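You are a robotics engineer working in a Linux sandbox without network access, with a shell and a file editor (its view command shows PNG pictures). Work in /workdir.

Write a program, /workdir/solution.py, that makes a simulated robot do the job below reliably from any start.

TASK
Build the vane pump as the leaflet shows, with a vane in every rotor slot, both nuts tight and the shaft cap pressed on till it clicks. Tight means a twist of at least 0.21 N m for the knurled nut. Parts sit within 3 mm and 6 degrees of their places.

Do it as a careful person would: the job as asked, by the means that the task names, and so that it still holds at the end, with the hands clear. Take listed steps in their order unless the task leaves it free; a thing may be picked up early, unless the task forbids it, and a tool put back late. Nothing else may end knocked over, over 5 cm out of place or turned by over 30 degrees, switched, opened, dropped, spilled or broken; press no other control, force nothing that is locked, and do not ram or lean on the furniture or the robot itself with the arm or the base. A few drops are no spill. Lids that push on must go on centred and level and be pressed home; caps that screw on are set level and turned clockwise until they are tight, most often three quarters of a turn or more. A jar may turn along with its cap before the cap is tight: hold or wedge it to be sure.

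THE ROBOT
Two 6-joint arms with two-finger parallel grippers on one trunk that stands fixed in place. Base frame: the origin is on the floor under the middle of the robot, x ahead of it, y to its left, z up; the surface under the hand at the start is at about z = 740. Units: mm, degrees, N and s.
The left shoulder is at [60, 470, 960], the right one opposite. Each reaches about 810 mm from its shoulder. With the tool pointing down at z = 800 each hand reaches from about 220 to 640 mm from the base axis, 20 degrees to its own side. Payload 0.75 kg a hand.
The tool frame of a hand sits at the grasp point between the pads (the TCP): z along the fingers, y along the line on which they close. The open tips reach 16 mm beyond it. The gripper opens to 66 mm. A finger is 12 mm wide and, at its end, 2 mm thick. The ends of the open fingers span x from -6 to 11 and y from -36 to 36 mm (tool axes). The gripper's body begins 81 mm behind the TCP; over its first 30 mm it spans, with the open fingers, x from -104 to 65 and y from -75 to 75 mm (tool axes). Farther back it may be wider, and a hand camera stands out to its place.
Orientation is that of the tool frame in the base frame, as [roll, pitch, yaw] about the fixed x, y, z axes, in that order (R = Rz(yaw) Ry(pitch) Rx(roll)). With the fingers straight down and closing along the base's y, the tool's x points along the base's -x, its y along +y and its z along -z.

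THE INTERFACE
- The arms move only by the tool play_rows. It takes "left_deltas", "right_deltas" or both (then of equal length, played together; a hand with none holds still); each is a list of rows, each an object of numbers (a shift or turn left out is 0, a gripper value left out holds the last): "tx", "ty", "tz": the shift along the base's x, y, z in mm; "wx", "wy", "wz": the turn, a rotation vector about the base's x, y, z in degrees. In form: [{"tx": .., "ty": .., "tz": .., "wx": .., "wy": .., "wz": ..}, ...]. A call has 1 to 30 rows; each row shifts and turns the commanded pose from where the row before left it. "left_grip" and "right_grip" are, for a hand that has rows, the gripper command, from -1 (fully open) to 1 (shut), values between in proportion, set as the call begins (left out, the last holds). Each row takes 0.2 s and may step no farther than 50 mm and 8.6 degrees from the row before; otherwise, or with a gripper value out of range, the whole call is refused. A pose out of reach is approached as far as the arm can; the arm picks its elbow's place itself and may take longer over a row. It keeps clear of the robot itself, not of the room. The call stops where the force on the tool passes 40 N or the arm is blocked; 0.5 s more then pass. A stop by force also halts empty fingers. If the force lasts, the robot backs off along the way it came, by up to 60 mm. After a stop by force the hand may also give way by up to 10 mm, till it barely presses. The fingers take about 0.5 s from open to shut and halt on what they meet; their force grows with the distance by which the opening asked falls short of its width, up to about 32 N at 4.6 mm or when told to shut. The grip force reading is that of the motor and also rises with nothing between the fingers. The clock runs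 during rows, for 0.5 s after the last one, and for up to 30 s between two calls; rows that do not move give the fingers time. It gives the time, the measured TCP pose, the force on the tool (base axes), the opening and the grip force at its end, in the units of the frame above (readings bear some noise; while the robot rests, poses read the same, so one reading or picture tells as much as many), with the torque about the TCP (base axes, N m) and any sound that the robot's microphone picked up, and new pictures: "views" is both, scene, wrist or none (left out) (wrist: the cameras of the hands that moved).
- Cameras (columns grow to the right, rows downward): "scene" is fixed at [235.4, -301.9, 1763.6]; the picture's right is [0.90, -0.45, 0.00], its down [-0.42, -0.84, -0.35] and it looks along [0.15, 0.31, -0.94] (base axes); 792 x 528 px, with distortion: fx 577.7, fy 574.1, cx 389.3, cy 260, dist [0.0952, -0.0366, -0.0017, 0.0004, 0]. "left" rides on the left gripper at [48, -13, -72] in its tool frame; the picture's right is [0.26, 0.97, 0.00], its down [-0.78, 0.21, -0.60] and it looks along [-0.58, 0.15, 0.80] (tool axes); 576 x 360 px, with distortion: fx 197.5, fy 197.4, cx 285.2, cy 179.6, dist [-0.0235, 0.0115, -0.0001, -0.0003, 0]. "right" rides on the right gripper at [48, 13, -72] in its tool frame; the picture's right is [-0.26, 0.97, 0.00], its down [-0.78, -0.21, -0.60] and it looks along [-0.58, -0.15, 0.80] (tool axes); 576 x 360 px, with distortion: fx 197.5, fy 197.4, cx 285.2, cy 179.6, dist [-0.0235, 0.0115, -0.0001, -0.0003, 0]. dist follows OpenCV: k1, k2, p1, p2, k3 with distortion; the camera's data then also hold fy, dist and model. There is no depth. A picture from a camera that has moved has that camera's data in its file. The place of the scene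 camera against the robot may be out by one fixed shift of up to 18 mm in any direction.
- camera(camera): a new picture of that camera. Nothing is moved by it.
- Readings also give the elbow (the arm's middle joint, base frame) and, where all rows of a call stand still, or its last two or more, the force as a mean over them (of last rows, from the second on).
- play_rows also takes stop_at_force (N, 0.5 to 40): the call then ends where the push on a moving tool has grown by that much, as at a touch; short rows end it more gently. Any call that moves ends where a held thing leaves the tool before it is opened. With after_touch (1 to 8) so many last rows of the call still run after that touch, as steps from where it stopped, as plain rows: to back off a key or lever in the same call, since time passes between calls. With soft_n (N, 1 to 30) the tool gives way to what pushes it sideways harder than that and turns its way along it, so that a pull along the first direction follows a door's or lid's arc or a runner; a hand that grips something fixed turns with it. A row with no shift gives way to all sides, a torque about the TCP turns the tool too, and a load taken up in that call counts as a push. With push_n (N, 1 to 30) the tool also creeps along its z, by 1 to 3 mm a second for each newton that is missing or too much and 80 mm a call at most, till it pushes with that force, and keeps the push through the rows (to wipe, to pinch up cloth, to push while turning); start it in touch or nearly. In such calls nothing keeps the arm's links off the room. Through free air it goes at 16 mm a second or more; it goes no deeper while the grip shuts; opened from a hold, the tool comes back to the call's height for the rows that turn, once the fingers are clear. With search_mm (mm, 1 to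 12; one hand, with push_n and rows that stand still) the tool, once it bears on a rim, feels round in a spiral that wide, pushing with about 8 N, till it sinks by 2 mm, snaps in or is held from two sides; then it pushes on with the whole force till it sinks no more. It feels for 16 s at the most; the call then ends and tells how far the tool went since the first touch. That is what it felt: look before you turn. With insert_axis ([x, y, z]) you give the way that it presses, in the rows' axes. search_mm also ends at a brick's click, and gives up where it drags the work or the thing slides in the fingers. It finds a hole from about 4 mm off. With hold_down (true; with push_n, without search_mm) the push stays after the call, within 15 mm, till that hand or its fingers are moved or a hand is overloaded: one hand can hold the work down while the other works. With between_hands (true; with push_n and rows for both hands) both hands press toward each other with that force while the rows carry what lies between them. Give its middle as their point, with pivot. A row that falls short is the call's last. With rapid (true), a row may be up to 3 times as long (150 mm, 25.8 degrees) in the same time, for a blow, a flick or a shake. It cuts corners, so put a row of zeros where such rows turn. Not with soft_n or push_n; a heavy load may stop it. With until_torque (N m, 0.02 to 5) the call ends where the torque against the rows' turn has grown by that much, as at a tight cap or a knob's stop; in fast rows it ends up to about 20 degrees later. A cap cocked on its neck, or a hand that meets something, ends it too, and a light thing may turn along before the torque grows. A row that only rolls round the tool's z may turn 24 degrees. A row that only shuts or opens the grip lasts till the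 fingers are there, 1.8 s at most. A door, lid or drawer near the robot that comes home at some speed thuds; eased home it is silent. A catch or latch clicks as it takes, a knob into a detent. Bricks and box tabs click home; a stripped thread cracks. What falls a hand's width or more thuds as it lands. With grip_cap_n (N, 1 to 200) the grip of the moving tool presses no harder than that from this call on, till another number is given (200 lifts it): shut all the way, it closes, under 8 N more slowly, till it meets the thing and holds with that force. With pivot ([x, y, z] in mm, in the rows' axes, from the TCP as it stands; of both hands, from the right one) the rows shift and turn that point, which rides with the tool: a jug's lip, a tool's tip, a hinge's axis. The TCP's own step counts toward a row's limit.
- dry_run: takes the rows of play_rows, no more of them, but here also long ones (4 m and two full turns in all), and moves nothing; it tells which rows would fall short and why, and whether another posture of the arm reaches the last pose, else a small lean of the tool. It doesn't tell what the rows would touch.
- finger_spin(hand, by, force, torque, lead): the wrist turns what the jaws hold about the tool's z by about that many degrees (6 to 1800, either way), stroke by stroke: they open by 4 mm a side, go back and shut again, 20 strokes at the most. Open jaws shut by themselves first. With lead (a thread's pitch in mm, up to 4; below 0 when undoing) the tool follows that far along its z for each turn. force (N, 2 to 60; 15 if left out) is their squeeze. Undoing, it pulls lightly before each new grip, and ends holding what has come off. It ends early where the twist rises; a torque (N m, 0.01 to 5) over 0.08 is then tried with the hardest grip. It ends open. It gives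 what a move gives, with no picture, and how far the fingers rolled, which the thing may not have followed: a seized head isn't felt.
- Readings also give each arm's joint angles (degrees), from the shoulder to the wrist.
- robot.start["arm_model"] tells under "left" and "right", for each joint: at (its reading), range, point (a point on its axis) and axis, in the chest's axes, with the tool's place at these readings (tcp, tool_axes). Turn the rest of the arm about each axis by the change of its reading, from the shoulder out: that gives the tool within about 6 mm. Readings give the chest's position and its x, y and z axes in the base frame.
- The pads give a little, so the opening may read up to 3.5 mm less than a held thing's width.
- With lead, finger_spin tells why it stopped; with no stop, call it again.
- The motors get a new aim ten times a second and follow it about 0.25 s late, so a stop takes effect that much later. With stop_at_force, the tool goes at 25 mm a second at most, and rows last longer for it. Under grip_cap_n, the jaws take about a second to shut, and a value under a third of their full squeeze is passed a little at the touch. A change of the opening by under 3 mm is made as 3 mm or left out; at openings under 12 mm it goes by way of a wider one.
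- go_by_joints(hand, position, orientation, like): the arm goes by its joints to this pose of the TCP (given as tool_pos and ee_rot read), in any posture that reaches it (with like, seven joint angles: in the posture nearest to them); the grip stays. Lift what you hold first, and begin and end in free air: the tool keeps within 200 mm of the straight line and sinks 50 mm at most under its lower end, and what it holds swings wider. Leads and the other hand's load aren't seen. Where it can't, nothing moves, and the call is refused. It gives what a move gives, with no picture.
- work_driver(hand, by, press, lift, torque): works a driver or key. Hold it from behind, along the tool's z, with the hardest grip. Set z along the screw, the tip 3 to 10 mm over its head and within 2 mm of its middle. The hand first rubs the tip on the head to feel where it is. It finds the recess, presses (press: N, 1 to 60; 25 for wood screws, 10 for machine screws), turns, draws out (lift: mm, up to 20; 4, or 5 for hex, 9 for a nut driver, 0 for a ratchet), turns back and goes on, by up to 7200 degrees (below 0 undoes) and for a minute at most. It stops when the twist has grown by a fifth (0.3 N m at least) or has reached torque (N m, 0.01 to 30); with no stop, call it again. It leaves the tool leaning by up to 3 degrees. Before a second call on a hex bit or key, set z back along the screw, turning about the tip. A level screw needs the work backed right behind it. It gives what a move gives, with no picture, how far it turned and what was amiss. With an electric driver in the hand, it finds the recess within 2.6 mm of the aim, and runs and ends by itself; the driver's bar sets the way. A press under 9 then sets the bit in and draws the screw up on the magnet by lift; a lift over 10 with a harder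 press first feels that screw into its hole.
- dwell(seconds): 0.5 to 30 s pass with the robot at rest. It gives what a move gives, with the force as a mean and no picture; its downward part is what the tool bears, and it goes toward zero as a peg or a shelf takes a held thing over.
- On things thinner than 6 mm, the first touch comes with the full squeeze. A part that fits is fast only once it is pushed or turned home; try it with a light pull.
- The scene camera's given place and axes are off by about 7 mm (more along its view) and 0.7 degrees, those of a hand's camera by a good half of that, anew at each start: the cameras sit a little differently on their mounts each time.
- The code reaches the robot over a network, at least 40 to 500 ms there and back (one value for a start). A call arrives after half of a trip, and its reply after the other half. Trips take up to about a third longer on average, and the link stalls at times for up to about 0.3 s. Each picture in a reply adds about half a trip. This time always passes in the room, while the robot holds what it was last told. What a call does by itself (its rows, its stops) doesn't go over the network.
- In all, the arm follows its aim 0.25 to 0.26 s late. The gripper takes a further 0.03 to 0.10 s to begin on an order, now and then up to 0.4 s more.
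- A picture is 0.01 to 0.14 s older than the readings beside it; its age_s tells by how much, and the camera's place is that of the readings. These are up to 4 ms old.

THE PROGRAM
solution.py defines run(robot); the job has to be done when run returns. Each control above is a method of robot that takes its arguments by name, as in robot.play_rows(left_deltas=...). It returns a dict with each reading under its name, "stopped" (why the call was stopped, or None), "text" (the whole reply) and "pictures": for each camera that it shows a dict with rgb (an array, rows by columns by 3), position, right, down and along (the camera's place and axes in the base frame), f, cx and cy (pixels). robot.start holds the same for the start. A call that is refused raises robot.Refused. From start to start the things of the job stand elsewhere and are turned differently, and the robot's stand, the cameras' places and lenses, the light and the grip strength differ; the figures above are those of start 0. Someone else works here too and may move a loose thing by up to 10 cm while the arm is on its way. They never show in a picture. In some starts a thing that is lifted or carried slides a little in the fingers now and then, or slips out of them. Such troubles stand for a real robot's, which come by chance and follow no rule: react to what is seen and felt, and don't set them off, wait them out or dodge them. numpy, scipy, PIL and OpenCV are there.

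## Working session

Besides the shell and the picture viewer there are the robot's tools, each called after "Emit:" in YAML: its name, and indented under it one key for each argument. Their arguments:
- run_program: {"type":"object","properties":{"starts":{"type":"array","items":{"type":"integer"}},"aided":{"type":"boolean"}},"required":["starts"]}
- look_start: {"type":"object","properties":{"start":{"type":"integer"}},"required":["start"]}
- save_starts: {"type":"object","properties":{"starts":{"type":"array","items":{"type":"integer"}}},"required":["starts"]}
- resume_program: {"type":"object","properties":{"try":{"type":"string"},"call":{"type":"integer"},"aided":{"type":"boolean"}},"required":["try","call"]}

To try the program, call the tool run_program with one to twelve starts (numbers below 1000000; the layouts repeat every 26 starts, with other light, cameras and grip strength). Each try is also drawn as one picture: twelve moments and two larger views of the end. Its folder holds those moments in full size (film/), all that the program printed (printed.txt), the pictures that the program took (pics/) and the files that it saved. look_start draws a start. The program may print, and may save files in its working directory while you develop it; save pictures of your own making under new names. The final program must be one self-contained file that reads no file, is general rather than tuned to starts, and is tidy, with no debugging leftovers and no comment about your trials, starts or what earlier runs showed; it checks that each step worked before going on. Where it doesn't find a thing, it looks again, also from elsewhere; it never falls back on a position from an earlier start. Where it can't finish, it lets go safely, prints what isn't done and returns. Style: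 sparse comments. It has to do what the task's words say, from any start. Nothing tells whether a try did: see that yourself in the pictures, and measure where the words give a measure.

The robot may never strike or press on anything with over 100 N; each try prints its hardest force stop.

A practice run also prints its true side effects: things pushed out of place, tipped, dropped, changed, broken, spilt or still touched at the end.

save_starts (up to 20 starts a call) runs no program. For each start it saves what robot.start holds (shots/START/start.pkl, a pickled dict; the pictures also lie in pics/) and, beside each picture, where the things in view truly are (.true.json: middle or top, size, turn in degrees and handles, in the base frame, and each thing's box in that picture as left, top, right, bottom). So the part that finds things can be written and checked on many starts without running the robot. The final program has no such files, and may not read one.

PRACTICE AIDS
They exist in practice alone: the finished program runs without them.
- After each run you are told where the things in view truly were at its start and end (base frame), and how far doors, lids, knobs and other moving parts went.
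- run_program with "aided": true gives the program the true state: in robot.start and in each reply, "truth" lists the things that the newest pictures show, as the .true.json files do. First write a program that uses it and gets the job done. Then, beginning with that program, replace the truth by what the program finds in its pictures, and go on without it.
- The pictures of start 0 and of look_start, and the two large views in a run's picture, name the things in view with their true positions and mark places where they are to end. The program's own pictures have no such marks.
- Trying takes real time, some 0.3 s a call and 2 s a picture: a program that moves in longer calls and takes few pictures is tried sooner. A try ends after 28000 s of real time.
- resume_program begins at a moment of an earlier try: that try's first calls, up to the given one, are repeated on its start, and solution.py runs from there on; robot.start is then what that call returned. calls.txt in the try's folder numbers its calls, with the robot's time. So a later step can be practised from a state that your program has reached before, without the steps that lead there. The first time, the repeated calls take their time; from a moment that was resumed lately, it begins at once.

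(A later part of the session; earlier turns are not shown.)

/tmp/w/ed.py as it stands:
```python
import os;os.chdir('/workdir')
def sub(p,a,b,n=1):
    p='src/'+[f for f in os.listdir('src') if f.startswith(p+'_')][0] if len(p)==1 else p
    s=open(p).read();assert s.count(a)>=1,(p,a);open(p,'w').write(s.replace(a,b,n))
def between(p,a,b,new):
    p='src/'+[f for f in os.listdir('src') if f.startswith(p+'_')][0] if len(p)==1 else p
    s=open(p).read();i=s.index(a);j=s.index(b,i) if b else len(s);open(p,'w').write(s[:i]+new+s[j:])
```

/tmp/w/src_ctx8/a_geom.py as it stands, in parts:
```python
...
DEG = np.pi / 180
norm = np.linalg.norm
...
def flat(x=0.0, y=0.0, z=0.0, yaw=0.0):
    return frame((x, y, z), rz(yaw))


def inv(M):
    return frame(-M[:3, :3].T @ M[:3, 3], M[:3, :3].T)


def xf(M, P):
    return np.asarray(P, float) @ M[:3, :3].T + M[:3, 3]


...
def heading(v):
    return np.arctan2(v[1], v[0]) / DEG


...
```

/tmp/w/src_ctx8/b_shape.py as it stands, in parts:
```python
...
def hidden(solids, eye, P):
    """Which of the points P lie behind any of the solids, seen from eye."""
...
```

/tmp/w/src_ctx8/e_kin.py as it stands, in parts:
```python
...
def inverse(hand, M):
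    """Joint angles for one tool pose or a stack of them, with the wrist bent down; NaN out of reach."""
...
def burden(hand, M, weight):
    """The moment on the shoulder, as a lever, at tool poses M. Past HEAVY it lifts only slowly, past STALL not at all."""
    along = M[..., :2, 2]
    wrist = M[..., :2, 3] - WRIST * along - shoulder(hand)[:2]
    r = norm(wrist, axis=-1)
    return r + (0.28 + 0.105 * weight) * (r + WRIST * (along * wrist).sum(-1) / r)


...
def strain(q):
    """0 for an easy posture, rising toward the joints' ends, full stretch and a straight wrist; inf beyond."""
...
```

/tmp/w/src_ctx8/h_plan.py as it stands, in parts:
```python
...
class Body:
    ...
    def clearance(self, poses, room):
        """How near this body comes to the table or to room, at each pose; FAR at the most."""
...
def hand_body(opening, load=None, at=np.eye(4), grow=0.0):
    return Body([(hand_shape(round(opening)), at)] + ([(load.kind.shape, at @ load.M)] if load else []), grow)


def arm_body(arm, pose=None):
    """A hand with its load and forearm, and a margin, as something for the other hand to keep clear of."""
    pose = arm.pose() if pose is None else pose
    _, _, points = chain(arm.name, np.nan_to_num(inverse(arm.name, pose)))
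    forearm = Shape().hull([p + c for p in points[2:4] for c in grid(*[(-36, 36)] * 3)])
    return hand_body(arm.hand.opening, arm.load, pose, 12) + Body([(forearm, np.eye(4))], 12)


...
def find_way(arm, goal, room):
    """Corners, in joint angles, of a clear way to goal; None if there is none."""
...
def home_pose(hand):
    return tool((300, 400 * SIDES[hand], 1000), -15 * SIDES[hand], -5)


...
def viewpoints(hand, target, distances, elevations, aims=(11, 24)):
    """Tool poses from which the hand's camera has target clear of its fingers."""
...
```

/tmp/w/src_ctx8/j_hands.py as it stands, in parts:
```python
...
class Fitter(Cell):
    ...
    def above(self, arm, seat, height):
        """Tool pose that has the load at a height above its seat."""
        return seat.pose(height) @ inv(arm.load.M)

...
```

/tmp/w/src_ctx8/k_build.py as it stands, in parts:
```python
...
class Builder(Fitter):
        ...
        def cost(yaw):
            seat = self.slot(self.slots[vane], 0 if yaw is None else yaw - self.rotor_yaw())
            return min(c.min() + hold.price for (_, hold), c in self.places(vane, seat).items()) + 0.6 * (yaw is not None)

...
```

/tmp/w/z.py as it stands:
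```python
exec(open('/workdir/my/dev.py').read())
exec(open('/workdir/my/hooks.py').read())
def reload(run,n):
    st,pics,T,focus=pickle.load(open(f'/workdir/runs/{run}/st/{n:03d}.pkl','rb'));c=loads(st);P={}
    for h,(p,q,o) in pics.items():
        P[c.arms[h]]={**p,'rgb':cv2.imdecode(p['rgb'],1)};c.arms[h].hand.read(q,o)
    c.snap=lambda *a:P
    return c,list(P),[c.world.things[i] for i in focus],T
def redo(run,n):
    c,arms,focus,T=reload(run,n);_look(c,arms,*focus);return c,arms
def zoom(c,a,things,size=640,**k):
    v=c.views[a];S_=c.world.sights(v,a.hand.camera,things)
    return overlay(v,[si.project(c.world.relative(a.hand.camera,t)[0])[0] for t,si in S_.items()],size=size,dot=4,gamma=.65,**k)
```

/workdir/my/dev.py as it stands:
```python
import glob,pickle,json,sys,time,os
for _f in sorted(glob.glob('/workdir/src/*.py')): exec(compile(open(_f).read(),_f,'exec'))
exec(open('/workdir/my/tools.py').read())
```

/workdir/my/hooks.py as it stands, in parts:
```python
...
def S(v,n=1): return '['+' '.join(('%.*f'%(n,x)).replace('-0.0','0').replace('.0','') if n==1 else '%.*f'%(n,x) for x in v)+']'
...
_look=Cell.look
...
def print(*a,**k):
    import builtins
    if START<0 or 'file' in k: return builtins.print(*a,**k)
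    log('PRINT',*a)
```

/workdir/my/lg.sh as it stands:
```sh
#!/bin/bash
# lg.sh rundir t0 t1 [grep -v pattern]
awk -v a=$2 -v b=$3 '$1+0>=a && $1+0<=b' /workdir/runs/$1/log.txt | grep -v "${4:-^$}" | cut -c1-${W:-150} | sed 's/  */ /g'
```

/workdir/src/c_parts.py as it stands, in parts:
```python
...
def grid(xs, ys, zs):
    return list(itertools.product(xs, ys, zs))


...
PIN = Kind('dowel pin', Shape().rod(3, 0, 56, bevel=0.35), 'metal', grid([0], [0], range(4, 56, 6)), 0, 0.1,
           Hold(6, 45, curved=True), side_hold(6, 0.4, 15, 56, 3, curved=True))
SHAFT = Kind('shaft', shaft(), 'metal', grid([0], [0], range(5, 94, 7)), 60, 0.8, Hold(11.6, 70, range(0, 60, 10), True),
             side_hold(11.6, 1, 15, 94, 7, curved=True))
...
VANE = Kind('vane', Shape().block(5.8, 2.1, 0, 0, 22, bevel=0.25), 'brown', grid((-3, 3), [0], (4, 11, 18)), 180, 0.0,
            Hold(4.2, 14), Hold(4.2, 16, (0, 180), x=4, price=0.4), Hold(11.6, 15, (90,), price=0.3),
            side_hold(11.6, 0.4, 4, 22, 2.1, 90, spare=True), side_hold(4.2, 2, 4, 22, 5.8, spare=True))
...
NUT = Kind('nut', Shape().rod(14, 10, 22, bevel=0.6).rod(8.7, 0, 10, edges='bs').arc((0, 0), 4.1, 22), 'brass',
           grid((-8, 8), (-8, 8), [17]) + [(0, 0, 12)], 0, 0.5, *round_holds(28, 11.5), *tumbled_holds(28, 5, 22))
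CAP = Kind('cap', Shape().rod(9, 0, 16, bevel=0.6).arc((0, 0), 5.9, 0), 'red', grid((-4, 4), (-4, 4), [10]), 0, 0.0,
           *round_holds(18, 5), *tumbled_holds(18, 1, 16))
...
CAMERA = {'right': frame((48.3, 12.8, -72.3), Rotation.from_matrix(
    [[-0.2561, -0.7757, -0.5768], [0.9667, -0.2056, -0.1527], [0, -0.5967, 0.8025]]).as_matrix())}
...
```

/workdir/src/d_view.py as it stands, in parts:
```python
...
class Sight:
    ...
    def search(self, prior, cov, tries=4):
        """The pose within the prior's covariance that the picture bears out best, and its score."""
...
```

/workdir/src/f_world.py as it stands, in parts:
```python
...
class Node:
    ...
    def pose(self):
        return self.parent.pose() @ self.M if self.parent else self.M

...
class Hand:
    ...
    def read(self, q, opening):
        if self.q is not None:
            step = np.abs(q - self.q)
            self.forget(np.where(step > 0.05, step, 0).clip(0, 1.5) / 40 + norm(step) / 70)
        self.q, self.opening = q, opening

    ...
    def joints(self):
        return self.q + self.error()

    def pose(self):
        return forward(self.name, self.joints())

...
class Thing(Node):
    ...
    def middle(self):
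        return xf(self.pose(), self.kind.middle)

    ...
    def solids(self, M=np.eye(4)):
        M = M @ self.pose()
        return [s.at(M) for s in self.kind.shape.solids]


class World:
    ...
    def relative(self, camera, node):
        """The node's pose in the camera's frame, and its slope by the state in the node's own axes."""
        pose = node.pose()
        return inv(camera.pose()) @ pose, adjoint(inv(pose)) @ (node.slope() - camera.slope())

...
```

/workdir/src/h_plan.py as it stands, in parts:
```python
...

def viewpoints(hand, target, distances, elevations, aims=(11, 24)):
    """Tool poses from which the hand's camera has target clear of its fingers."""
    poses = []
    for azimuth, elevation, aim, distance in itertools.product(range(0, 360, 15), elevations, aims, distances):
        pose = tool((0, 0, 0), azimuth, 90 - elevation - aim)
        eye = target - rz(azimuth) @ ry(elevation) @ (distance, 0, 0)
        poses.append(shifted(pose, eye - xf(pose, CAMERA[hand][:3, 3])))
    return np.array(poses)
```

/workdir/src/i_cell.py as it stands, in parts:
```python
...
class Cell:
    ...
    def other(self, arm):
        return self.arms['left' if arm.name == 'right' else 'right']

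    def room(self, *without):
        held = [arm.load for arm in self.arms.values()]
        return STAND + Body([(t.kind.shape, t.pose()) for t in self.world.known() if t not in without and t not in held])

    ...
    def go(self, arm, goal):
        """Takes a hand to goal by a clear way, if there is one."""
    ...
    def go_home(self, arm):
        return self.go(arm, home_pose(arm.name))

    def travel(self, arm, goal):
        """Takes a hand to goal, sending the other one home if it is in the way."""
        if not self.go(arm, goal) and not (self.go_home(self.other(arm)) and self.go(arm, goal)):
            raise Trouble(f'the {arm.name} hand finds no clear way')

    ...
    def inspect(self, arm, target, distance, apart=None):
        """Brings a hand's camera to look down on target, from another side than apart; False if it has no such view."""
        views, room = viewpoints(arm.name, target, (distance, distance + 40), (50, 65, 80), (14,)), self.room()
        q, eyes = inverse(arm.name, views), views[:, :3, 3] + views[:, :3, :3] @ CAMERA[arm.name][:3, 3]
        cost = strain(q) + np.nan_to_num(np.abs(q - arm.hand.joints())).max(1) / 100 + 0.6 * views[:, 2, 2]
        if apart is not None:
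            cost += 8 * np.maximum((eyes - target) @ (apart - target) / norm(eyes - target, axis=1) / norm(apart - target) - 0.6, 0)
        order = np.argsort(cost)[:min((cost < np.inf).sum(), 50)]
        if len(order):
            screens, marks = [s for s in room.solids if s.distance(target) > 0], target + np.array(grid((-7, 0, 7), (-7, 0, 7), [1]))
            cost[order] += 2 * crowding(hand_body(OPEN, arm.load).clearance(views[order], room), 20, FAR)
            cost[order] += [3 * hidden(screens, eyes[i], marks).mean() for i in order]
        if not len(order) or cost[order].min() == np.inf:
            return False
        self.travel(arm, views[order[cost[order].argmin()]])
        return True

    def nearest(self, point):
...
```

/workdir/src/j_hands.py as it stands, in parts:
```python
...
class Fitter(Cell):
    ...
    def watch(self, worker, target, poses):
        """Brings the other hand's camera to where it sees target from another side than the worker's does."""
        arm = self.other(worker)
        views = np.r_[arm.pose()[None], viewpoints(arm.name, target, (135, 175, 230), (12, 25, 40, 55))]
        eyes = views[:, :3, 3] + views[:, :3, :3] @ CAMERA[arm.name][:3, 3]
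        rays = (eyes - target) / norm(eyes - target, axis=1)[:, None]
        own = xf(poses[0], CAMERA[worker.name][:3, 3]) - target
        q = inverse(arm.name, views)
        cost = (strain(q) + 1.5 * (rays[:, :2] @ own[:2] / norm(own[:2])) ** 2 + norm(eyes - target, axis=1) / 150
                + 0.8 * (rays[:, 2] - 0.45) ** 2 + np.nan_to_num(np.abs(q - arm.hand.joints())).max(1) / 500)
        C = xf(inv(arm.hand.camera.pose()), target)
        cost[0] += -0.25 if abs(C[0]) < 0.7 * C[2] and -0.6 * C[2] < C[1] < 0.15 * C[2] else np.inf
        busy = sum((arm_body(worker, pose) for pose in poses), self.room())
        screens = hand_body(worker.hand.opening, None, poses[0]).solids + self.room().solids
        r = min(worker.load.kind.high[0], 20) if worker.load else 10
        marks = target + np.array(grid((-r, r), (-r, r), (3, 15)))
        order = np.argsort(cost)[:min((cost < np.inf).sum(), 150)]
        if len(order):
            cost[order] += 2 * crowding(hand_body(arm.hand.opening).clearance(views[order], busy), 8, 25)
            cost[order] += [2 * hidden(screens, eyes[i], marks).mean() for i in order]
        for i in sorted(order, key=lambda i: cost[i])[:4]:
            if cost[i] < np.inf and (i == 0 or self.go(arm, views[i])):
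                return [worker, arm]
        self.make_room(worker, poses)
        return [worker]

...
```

```bash
cd /workdir && cat > /tmp/w/t5.py <<'E'
exec(open('/tmp/w/z.py').read())
def log(*a): pass
for run,n in (('036_start156',176),('036_start158',228)):
  for n in (n,n+1):
    c,arms,focus,T=reload(run,n)
    if len(arms)==1 and focus: break
  worker=[a for a in c.arms.values() if a.load][0];arm=c.other(worker)
  c2,_,_,_=reload(run,n+3);seat=c2.begun[c2.arms[worker.name].load];entry=22
  seat.parent=c.rotor;self=c
  poses=[c.above(worker,seat,h) for h in (25,seat.end,62)];target=seat.pose(22)[:3,3]
  views = viewpoints(arm.name, target, (135, 175, 230), (5,12, 25, 40, 55,70))
  eyes = views[:, :3, 3] + views[:, :3, :3] @ CAMERA[arm.name][:3, 3]
  rays = (eyes - target) / norm(eyes - target, axis=1)[:, None]
  own = xf(poses[0], CAMERA[worker.name][:3, 3]) - target
  q = inverse(arm.name, views);st=strain(q);ok=np.flatnonzero(st<np.inf)
  busy = sum((arm_body(worker, pose) for pose in poses), self.room())
  screens = hand_body(worker.hand.opening, None, poses[0]).solids + self.room().solids
  marks=xf(seat.pose(25),grid((-5,0,5),(-2,2),(1,6,12)))
  cl=hand_body(arm.hand.opening).clearance(views[ok], busy);vis=np.array([1-hidden(screens, eyes[i], marks).mean() for i in ok])
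  print(run,n,'own az %d el %d'%(heading(own),np.arcsin(own[2]/norm(own))/DEG),'watcher was',S(c2.arms[arm.name].hand.camera.pose()[:3,3]-target,0),len(ok),(cl>8).sum())
  tab=collections.defaultdict(list)
  for i,c_,v in zip(ok,cl,vis):
    if c_>8: tab[round(heading(rays[i]))].append((v,round(np.arcsin(rays[i,2])/DEG),st[i],c_))
  for az in sorted(tab): print(' az',az,'best vis %.2f el %d strain %.1f clear %d'%max(tab[az]),len(tab[az]))
E
python /tmp/w/t5.py
```

```text
036_start156 177 own az 117 el 37 watcher was [-89 -156 145] 235 107
 az -165 best vis 0.44 el 25 strain 0.0 clear 30 15
 az -150 best vis 0.00 el 40 strain 0.0 clear 21 15
 az -135 best vis 0.44 el 40 strain 0.0 clear 25 3
 az -120 best vis 0.89 el 40 strain 0.0 clear 30 15
 az -105 best vis 1.00 el 40 strain 0.0 clear 30 15
 az -90 best vis 1.00 el 40 strain 0.0 clear 30 14
 az -75 best vis 1.00 el 40 strain 0.4 clear 9 14
 az 165 best vis 1.00 el 25 strain 0.0 clear 10 7
 az 180 best vis 0.89 el 25 strain 0.0 clear 24 9
036_start158 229 own az -111 el 26 watcher was [-115 120 142] 407 135
 az -165 best vis 1.00 el 25 strain 0.0 clear 20 7
 az -150 best vis 1.00 el 12 strain 0.0 clear 17 4
 az 60 best vis 1.00 el 25 strain 0.3 clear 30 5
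 az 75 best vis 1.00 el 55 strain 0.0 clear 23 17
 az 90 best vis 1.00 el 55 strain 0.0 clear 26 18
 az 105 best vis 1.00 el 55 strain 0.0 clear 30 18
 az 120 best vis 1.00 el 55 strain 0.0 clear 25 16
 az 135 best vis 0.67 el 40 strain 0.3 clear 16 6
 az 150 best vis 0.00 el 55 strain 0.0 clear 15 14
 az 165 best vis 0.22 el 25 strain 0.0 clear 13 16
 az 180 best vis 0.83 el 25 strain 0.0 clear 30 14
```

```bash
cd /workdir && cat > /tmp/w/e1.py <<'E'
exec(open('/tmp/w/ed.py').read())
sub('j','''        screens = hand_body(worker.hand.opening, None, poses[0]).solids + self.room().solids
        r = min(worker.load.kind.high[0], 20) if worker.load else 10
        marks = target + np.array(grid((-r, r), (-r, r), (3, 15)))
''','''        screens = hand_body(worker.hand.opening, None, poses[0], 1.5).solids + self.room().solids
        fingers, lens = hand_body(arm.hand.opening, grow=3).solids[:4], CAMERA[arm.name][:3, 3]
        r = min(worker.load.kind.high[0], 20) if worker.load else 10
        marks = target + np.array(grid((-r, r), (-r, r), (3, 10, 18)))
''')
sub('j','''[2 * hidden(screens, eyes[i], marks).mean() for i in order]''','''[3 * (hidden(screens, eyes[i], marks) | hidden(fingers, lens, xf(inv(views[i]), marks))).mean()
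                            for i in order]''')
sub('h',"aims=(11, 24)","aims=(6, 14, 22)")
sub('j',"order = np.argsort(cost)[:min((cost < np.inf).sum(), 150)]","order = np.argsort(cost)[:min((cost < np.inf).sum(), 260)]")
sub('i','''        if not len(order) or cost[order].min() == np.inf:
            return False
        self.travel(arm, views[order[cost[order].argmin()]])
        return True
''','''        return any(cost[i] < np.inf and self.get_to(arm, views[i]) for i in sorted(order, key=lambda i: cost[i])[:3])
''')
sub('i','''    def travel(self, arm, goal):
        """Takes a hand to goal, sending the other one home if it is in the way."""
        if not self.go(arm, goal) and not (self.go_home(self.other(arm)) and self.go(arm, goal)):
            raise''','''    def get_to(self, arm, goal):
        """Takes a hand to goal, sending the other one home if it is in the way."""
        return self.go(arm, goal) or self.go_home(self.other(arm)) and self.go(arm, goal)

    def travel(self, arm, goal):
        if not self.get_to(arm, goal):
            raise''')
E
python /tmp/w/e1.py; cat > /tmp/w/t6.py <<'E'
exec(open('/tmp/w/z.py').read())
def log(*a): pass
c,arms=redo('036_start159',173)
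for a in c.arms.values(): print(a.name,S(a.pose()[:3,3],0),S(a.hand.joints(),0),'%.0f'%a.burden(a.hand.joints()),a.hand.opening,a.asked)
for a in c.arms.values():
    o=arm_body(c.other(a));b=hand_body(a.hand.opening)
    print(a.name,'clear',b.clearance(a.pose()[None],c.room()),b.clearance(a.pose()[None],o),'home',find_way(a,home_pose(a.name),c.room()+o) is not None, find_way(a,home_pose(a.name),c.room()) is not None)
E
python /tmp/w/t6.py;  my/lg.sh 036_start159 846 876 | cut -c1-100
```

```text
left [507 68 929] [35 43 53 22 70 -60] 713 66.0 66.0
right [498 23 903] [43 51 45 23 58 134] 752 21.2 21.2
left clear [30.] [-0.91] home True True
right clear [24.16] [-0.91] home False True
 846.3 grip r 13 -> 13.2 [0.5 0.1 0.4]
 848.2 mv r 4 [496 25 879] miss [-0.2 -1.1 -1.7] 0.4 Fz -4
 849.2 look 171 r[-0.1 0.2 -1.3] l[0.1 0.1 0] body:0.67/279 pin:0.23/46
 849.2 seated [-0.1 0 -0.1 0 -0.1 0] 0.23 TRUE [491 146 743] yaw 114 tilt 90
 849.2 PRINT fitting dowel pin 1: the dowel pin is not on its seat
 852.3 grip r 21.2 -> 21.2 [0.1 -0.9 -1.6]
 854.6 mv r 6 c [496 23 903] miss [-0.4 -0.9 -3.9] 0.2 Fz -4
 857.1 mv l 7 [505 70 932] miss [0.9 -2.4 -4.4] 0.2 Fz 0
 859.2 look 172 l[2.9 0.8 -2.2] body:0.64/226
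 859.2 in [0.25 0.25]
 859.2 PRINT fitting dowel pin 1: the left hand finds no clear way
 861.0 mv r 1 c [497 23 903] miss [0.9 0.2 0] 0.3 Fz -0
 862.3 mv l 1 [506 70 932] miss [1.2 -1.6 -2.6] 0.2 Fz -2
 863.3 look 173 l[0.2 0.1 -0.5] body:0.63/223
 863.3 in [0.21]
 863.3 PRINT fitting dowel pin 1: the left hand finds no clear way
 863.3 FAILED fitting dowel pin 1 Traceback (most recent call last):
 863.3 === checkpoint s00 call 467 cpu 88
 868.6 mv l 17 [300 400 1000] miss [0.8 0 2.6] 0.5 Fz 2
 874.6 mv r 19 [300 -400 1000] miss [2.1 -1.5 3.4] 0.7 Fz 1
 875.8 === checkpoint end call 471 cpu 88
```

```bash
cd /workdir && cat > /tmp/w/t7.py <<'E'
exec(open('/tmp/w/z.py').read())
import re
def log(*a): pass
NAMES={'vane':'pump vane','shaft':'pump shaft','nut':'knurled nut','cap':'shaft cap'}
R=[]
for run in "036_start156 036_start157 034_start137 036_start158 036_start160 036_start161 034_start140".split():
    lines=open(f'/workdir/runs/{run}/log.txt').read().split('\n');last=None;fresh=True;eps=[]
    for l in lines:
        m=re.search(r'look (\d+) .*held',l)
        if m and fresh: last=int(m[1]);prev=getattr(sys,'_p',last);sys._p=last
        if '  off ' in l:
            if fresh: eps.append([prev,0]);fresh=False
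            eps[-1][1]+=1
        if ' grip ' in l: fresh=True
    for n,k in eps:
        c,arms,focus,T=reload(run,n);_look(c,arms,*focus)
        t=[a.load for a in c.arms.values() if a.load]
        if not t or t[0].kind not in (PIN,VANE,SHAFT,NUT,CAP) or not focus: continue
        t=t[0];_,A=c.world.relative(focus[0],t);C=(A@c.world.P@A.T)[:2,:2];w,v=np.linalg.eigh(C)
        b=c.base.pose();B=flat(480+50*round((b[0,3]-480)/50),50*round(b[1,3]/50),802,-90);est=xf(B@inv(b),t.middle())
        tr=min([x for x in T if x['name']==NAMES.get(t.kind.name,t.kind.name)] or [{'centre':[0,0,0]}],key=lambda x:norm(np.array(x['centre'])-est))
        e=v.T@(t.pose()[:3,:3].T@(est-tr['centre']))[:2]
        if norm(e)<9: R.append((t.kind.name,np.sqrt(w[1]),np.sqrt(w[0]),abs(e[1]),abs(e[0]),k))
for kind in sorted({r[0] for r in R}):
    print(kind,' | '.join('%.2f/%.2f e%.1f/%.1f n%d'%r[1:] for r in sorted(R,key=lambda r:-r[1]) if r[0]==kind))
E
python /tmp/w/t7.py
```

```text
cap 0.27/0.15 e2.2/0.3 n6
dowel pin 0.51/0.26 e0.7/0.3 n2 | 0.46/0.25 e2.5/2.6 n4 | 0.37/0.24 e0.0/0.3 n3 | 0.37/0.20 e0.1/0.0 n3 | 0.35/0.23 e0.5/0.4 n3 | 0.34/0.23 e2.4/1.4 n7 | 0.32/0.23 e0.0/0.2 n2 | 0.32/0.21 e0.4/0.0 n3 | 0.31/0.22 e0.1/0.2 n3 | 0.31/0.21 e0.7/0.1 n3 | 0.31/0.25 e0.2/0.0 n2 | 0.29/0.21 e0.2/0.3 n2 | 0.29/0.23 e0.5/0.0 n2 | 0.28/0.22 e0.8/0.1 n3 | 0.27/0.25 e0.0/0.4 n2 | 0.25/0.24 e0.1/0.5 n3
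nut 0.30/0.18 e0.1/0.1 n1 | 0.28/0.18 e0.6/0.1 n1 | 0.26/0.20 e1.5/0.3 n1 | 0.25/0.17 e1.0/0.0 n15 | 0.25/0.19 e0.3/1.1 n1 | 0.25/0.18 e1.7/0.2 n2 | 0.25/0.19 e0.6/0.1 n1 | 0.24/0.19 e0.2/0.5 n2 | 0.24/0.17 e0.5/0.3 n2 | 0.23/0.17 e0.6/0.7 n2 | 0.22/0.16 e1.6/0.2 n7 | 0.22/0.17 e0.7/0.6 n2
shaft 0.29/0.18 e0.0/0.1 n5 | 0.27/0.20 e0.5/0.1 n5 | 0.26/0.19 e0.5/0.5 n6 | 0.25/0.18 e0.5/0.0 n5 | 0.25/0.20 e0.3/0.2 n5 | 0.25/0.20 e0.3/0.3 n4 | 0.22/0.22 e0.7/0.6 n5
vane 1.51/0.81 e0.9/0.2 n3 | 1.28/0.60 e0.2/0.2 n2 | 0.95/0.35 e0.6/0.2 n1 | 0.75/0.26 e0.3/0.1 n2 | 0.74/0.26 e0.8/0.2 n1 | 0.65/0.20 e1.1/0.2 n1 | 0.64/0.21 e0.3/0.5 n1 | 0.63/0.19 e0.4/0.6 n4 | 0.62/0.21 e0.5/0.6 n2 | 0.61/0.20 e0.4/0.1 n3 | 0.60/0.17 e0.4/0.0 n4 | 0.58/0.17 e2.9/0.9 n3 | 0.58/0.17 e0.9/0.2 n1 | 0.57/0.18 e0.5/0.1 n1 | 0.57/0.17 e2.8/0.3 n18 | 0.54/0.17 e1.3/0.3 n2 | 0.52/0.19 e0.7/0.0 n2 | 0.50/0.18 e0.3/0.4 n2 | 0.49/0.18 e0.4/0.2 n2 | 0.49/0.37 e0.7/0.8 n4 | 0.44/0.17 e0.3/0.6 n1 | 0.41/0.22 e0.2/0.4 n1 | 0.41/0.24 e0.7/0.6 n3 | 0.38/0.18 e0.2/0.2 n2 | 0.37/0.20 e0.1/0.1 n1 | 0.35/0.17 e1.1/0.2 n2 | 0.33/0.18 e0.6/0.6 n2 | 0.32/0.17 e0.2/0.4 n1 | 0.32/0.17 e0.2/0.3 n3 | 0.32/0.19 e0.2/0.2 n2 | 0.32/0.18 e0.1/0.0 n1 | 0.32/0.17 e0.2/0.2 n2 | 0.32/0.16 e0.9/0.3 n2 | 0.32/0.17 e0.1/0.2 n1 | 0.31/0.20 e0.4/0.4 n2 | 0.31/0.17 e0.3/0.0 n2 | 0.30/0.18 e0.4/0.7 n3 | 0.30/0.17 e0.3/0.1 n2 | 0.30/0.17 e0.6/0.0 n1 | 0.29/0.17 e0.3/0.1 n3 | 0.29/0.20 e0.5/0.3 n3 | 0.28/0.18 e0.2/0.1 n2 | 0.27/0.17 e0.2/0.6 n2
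```

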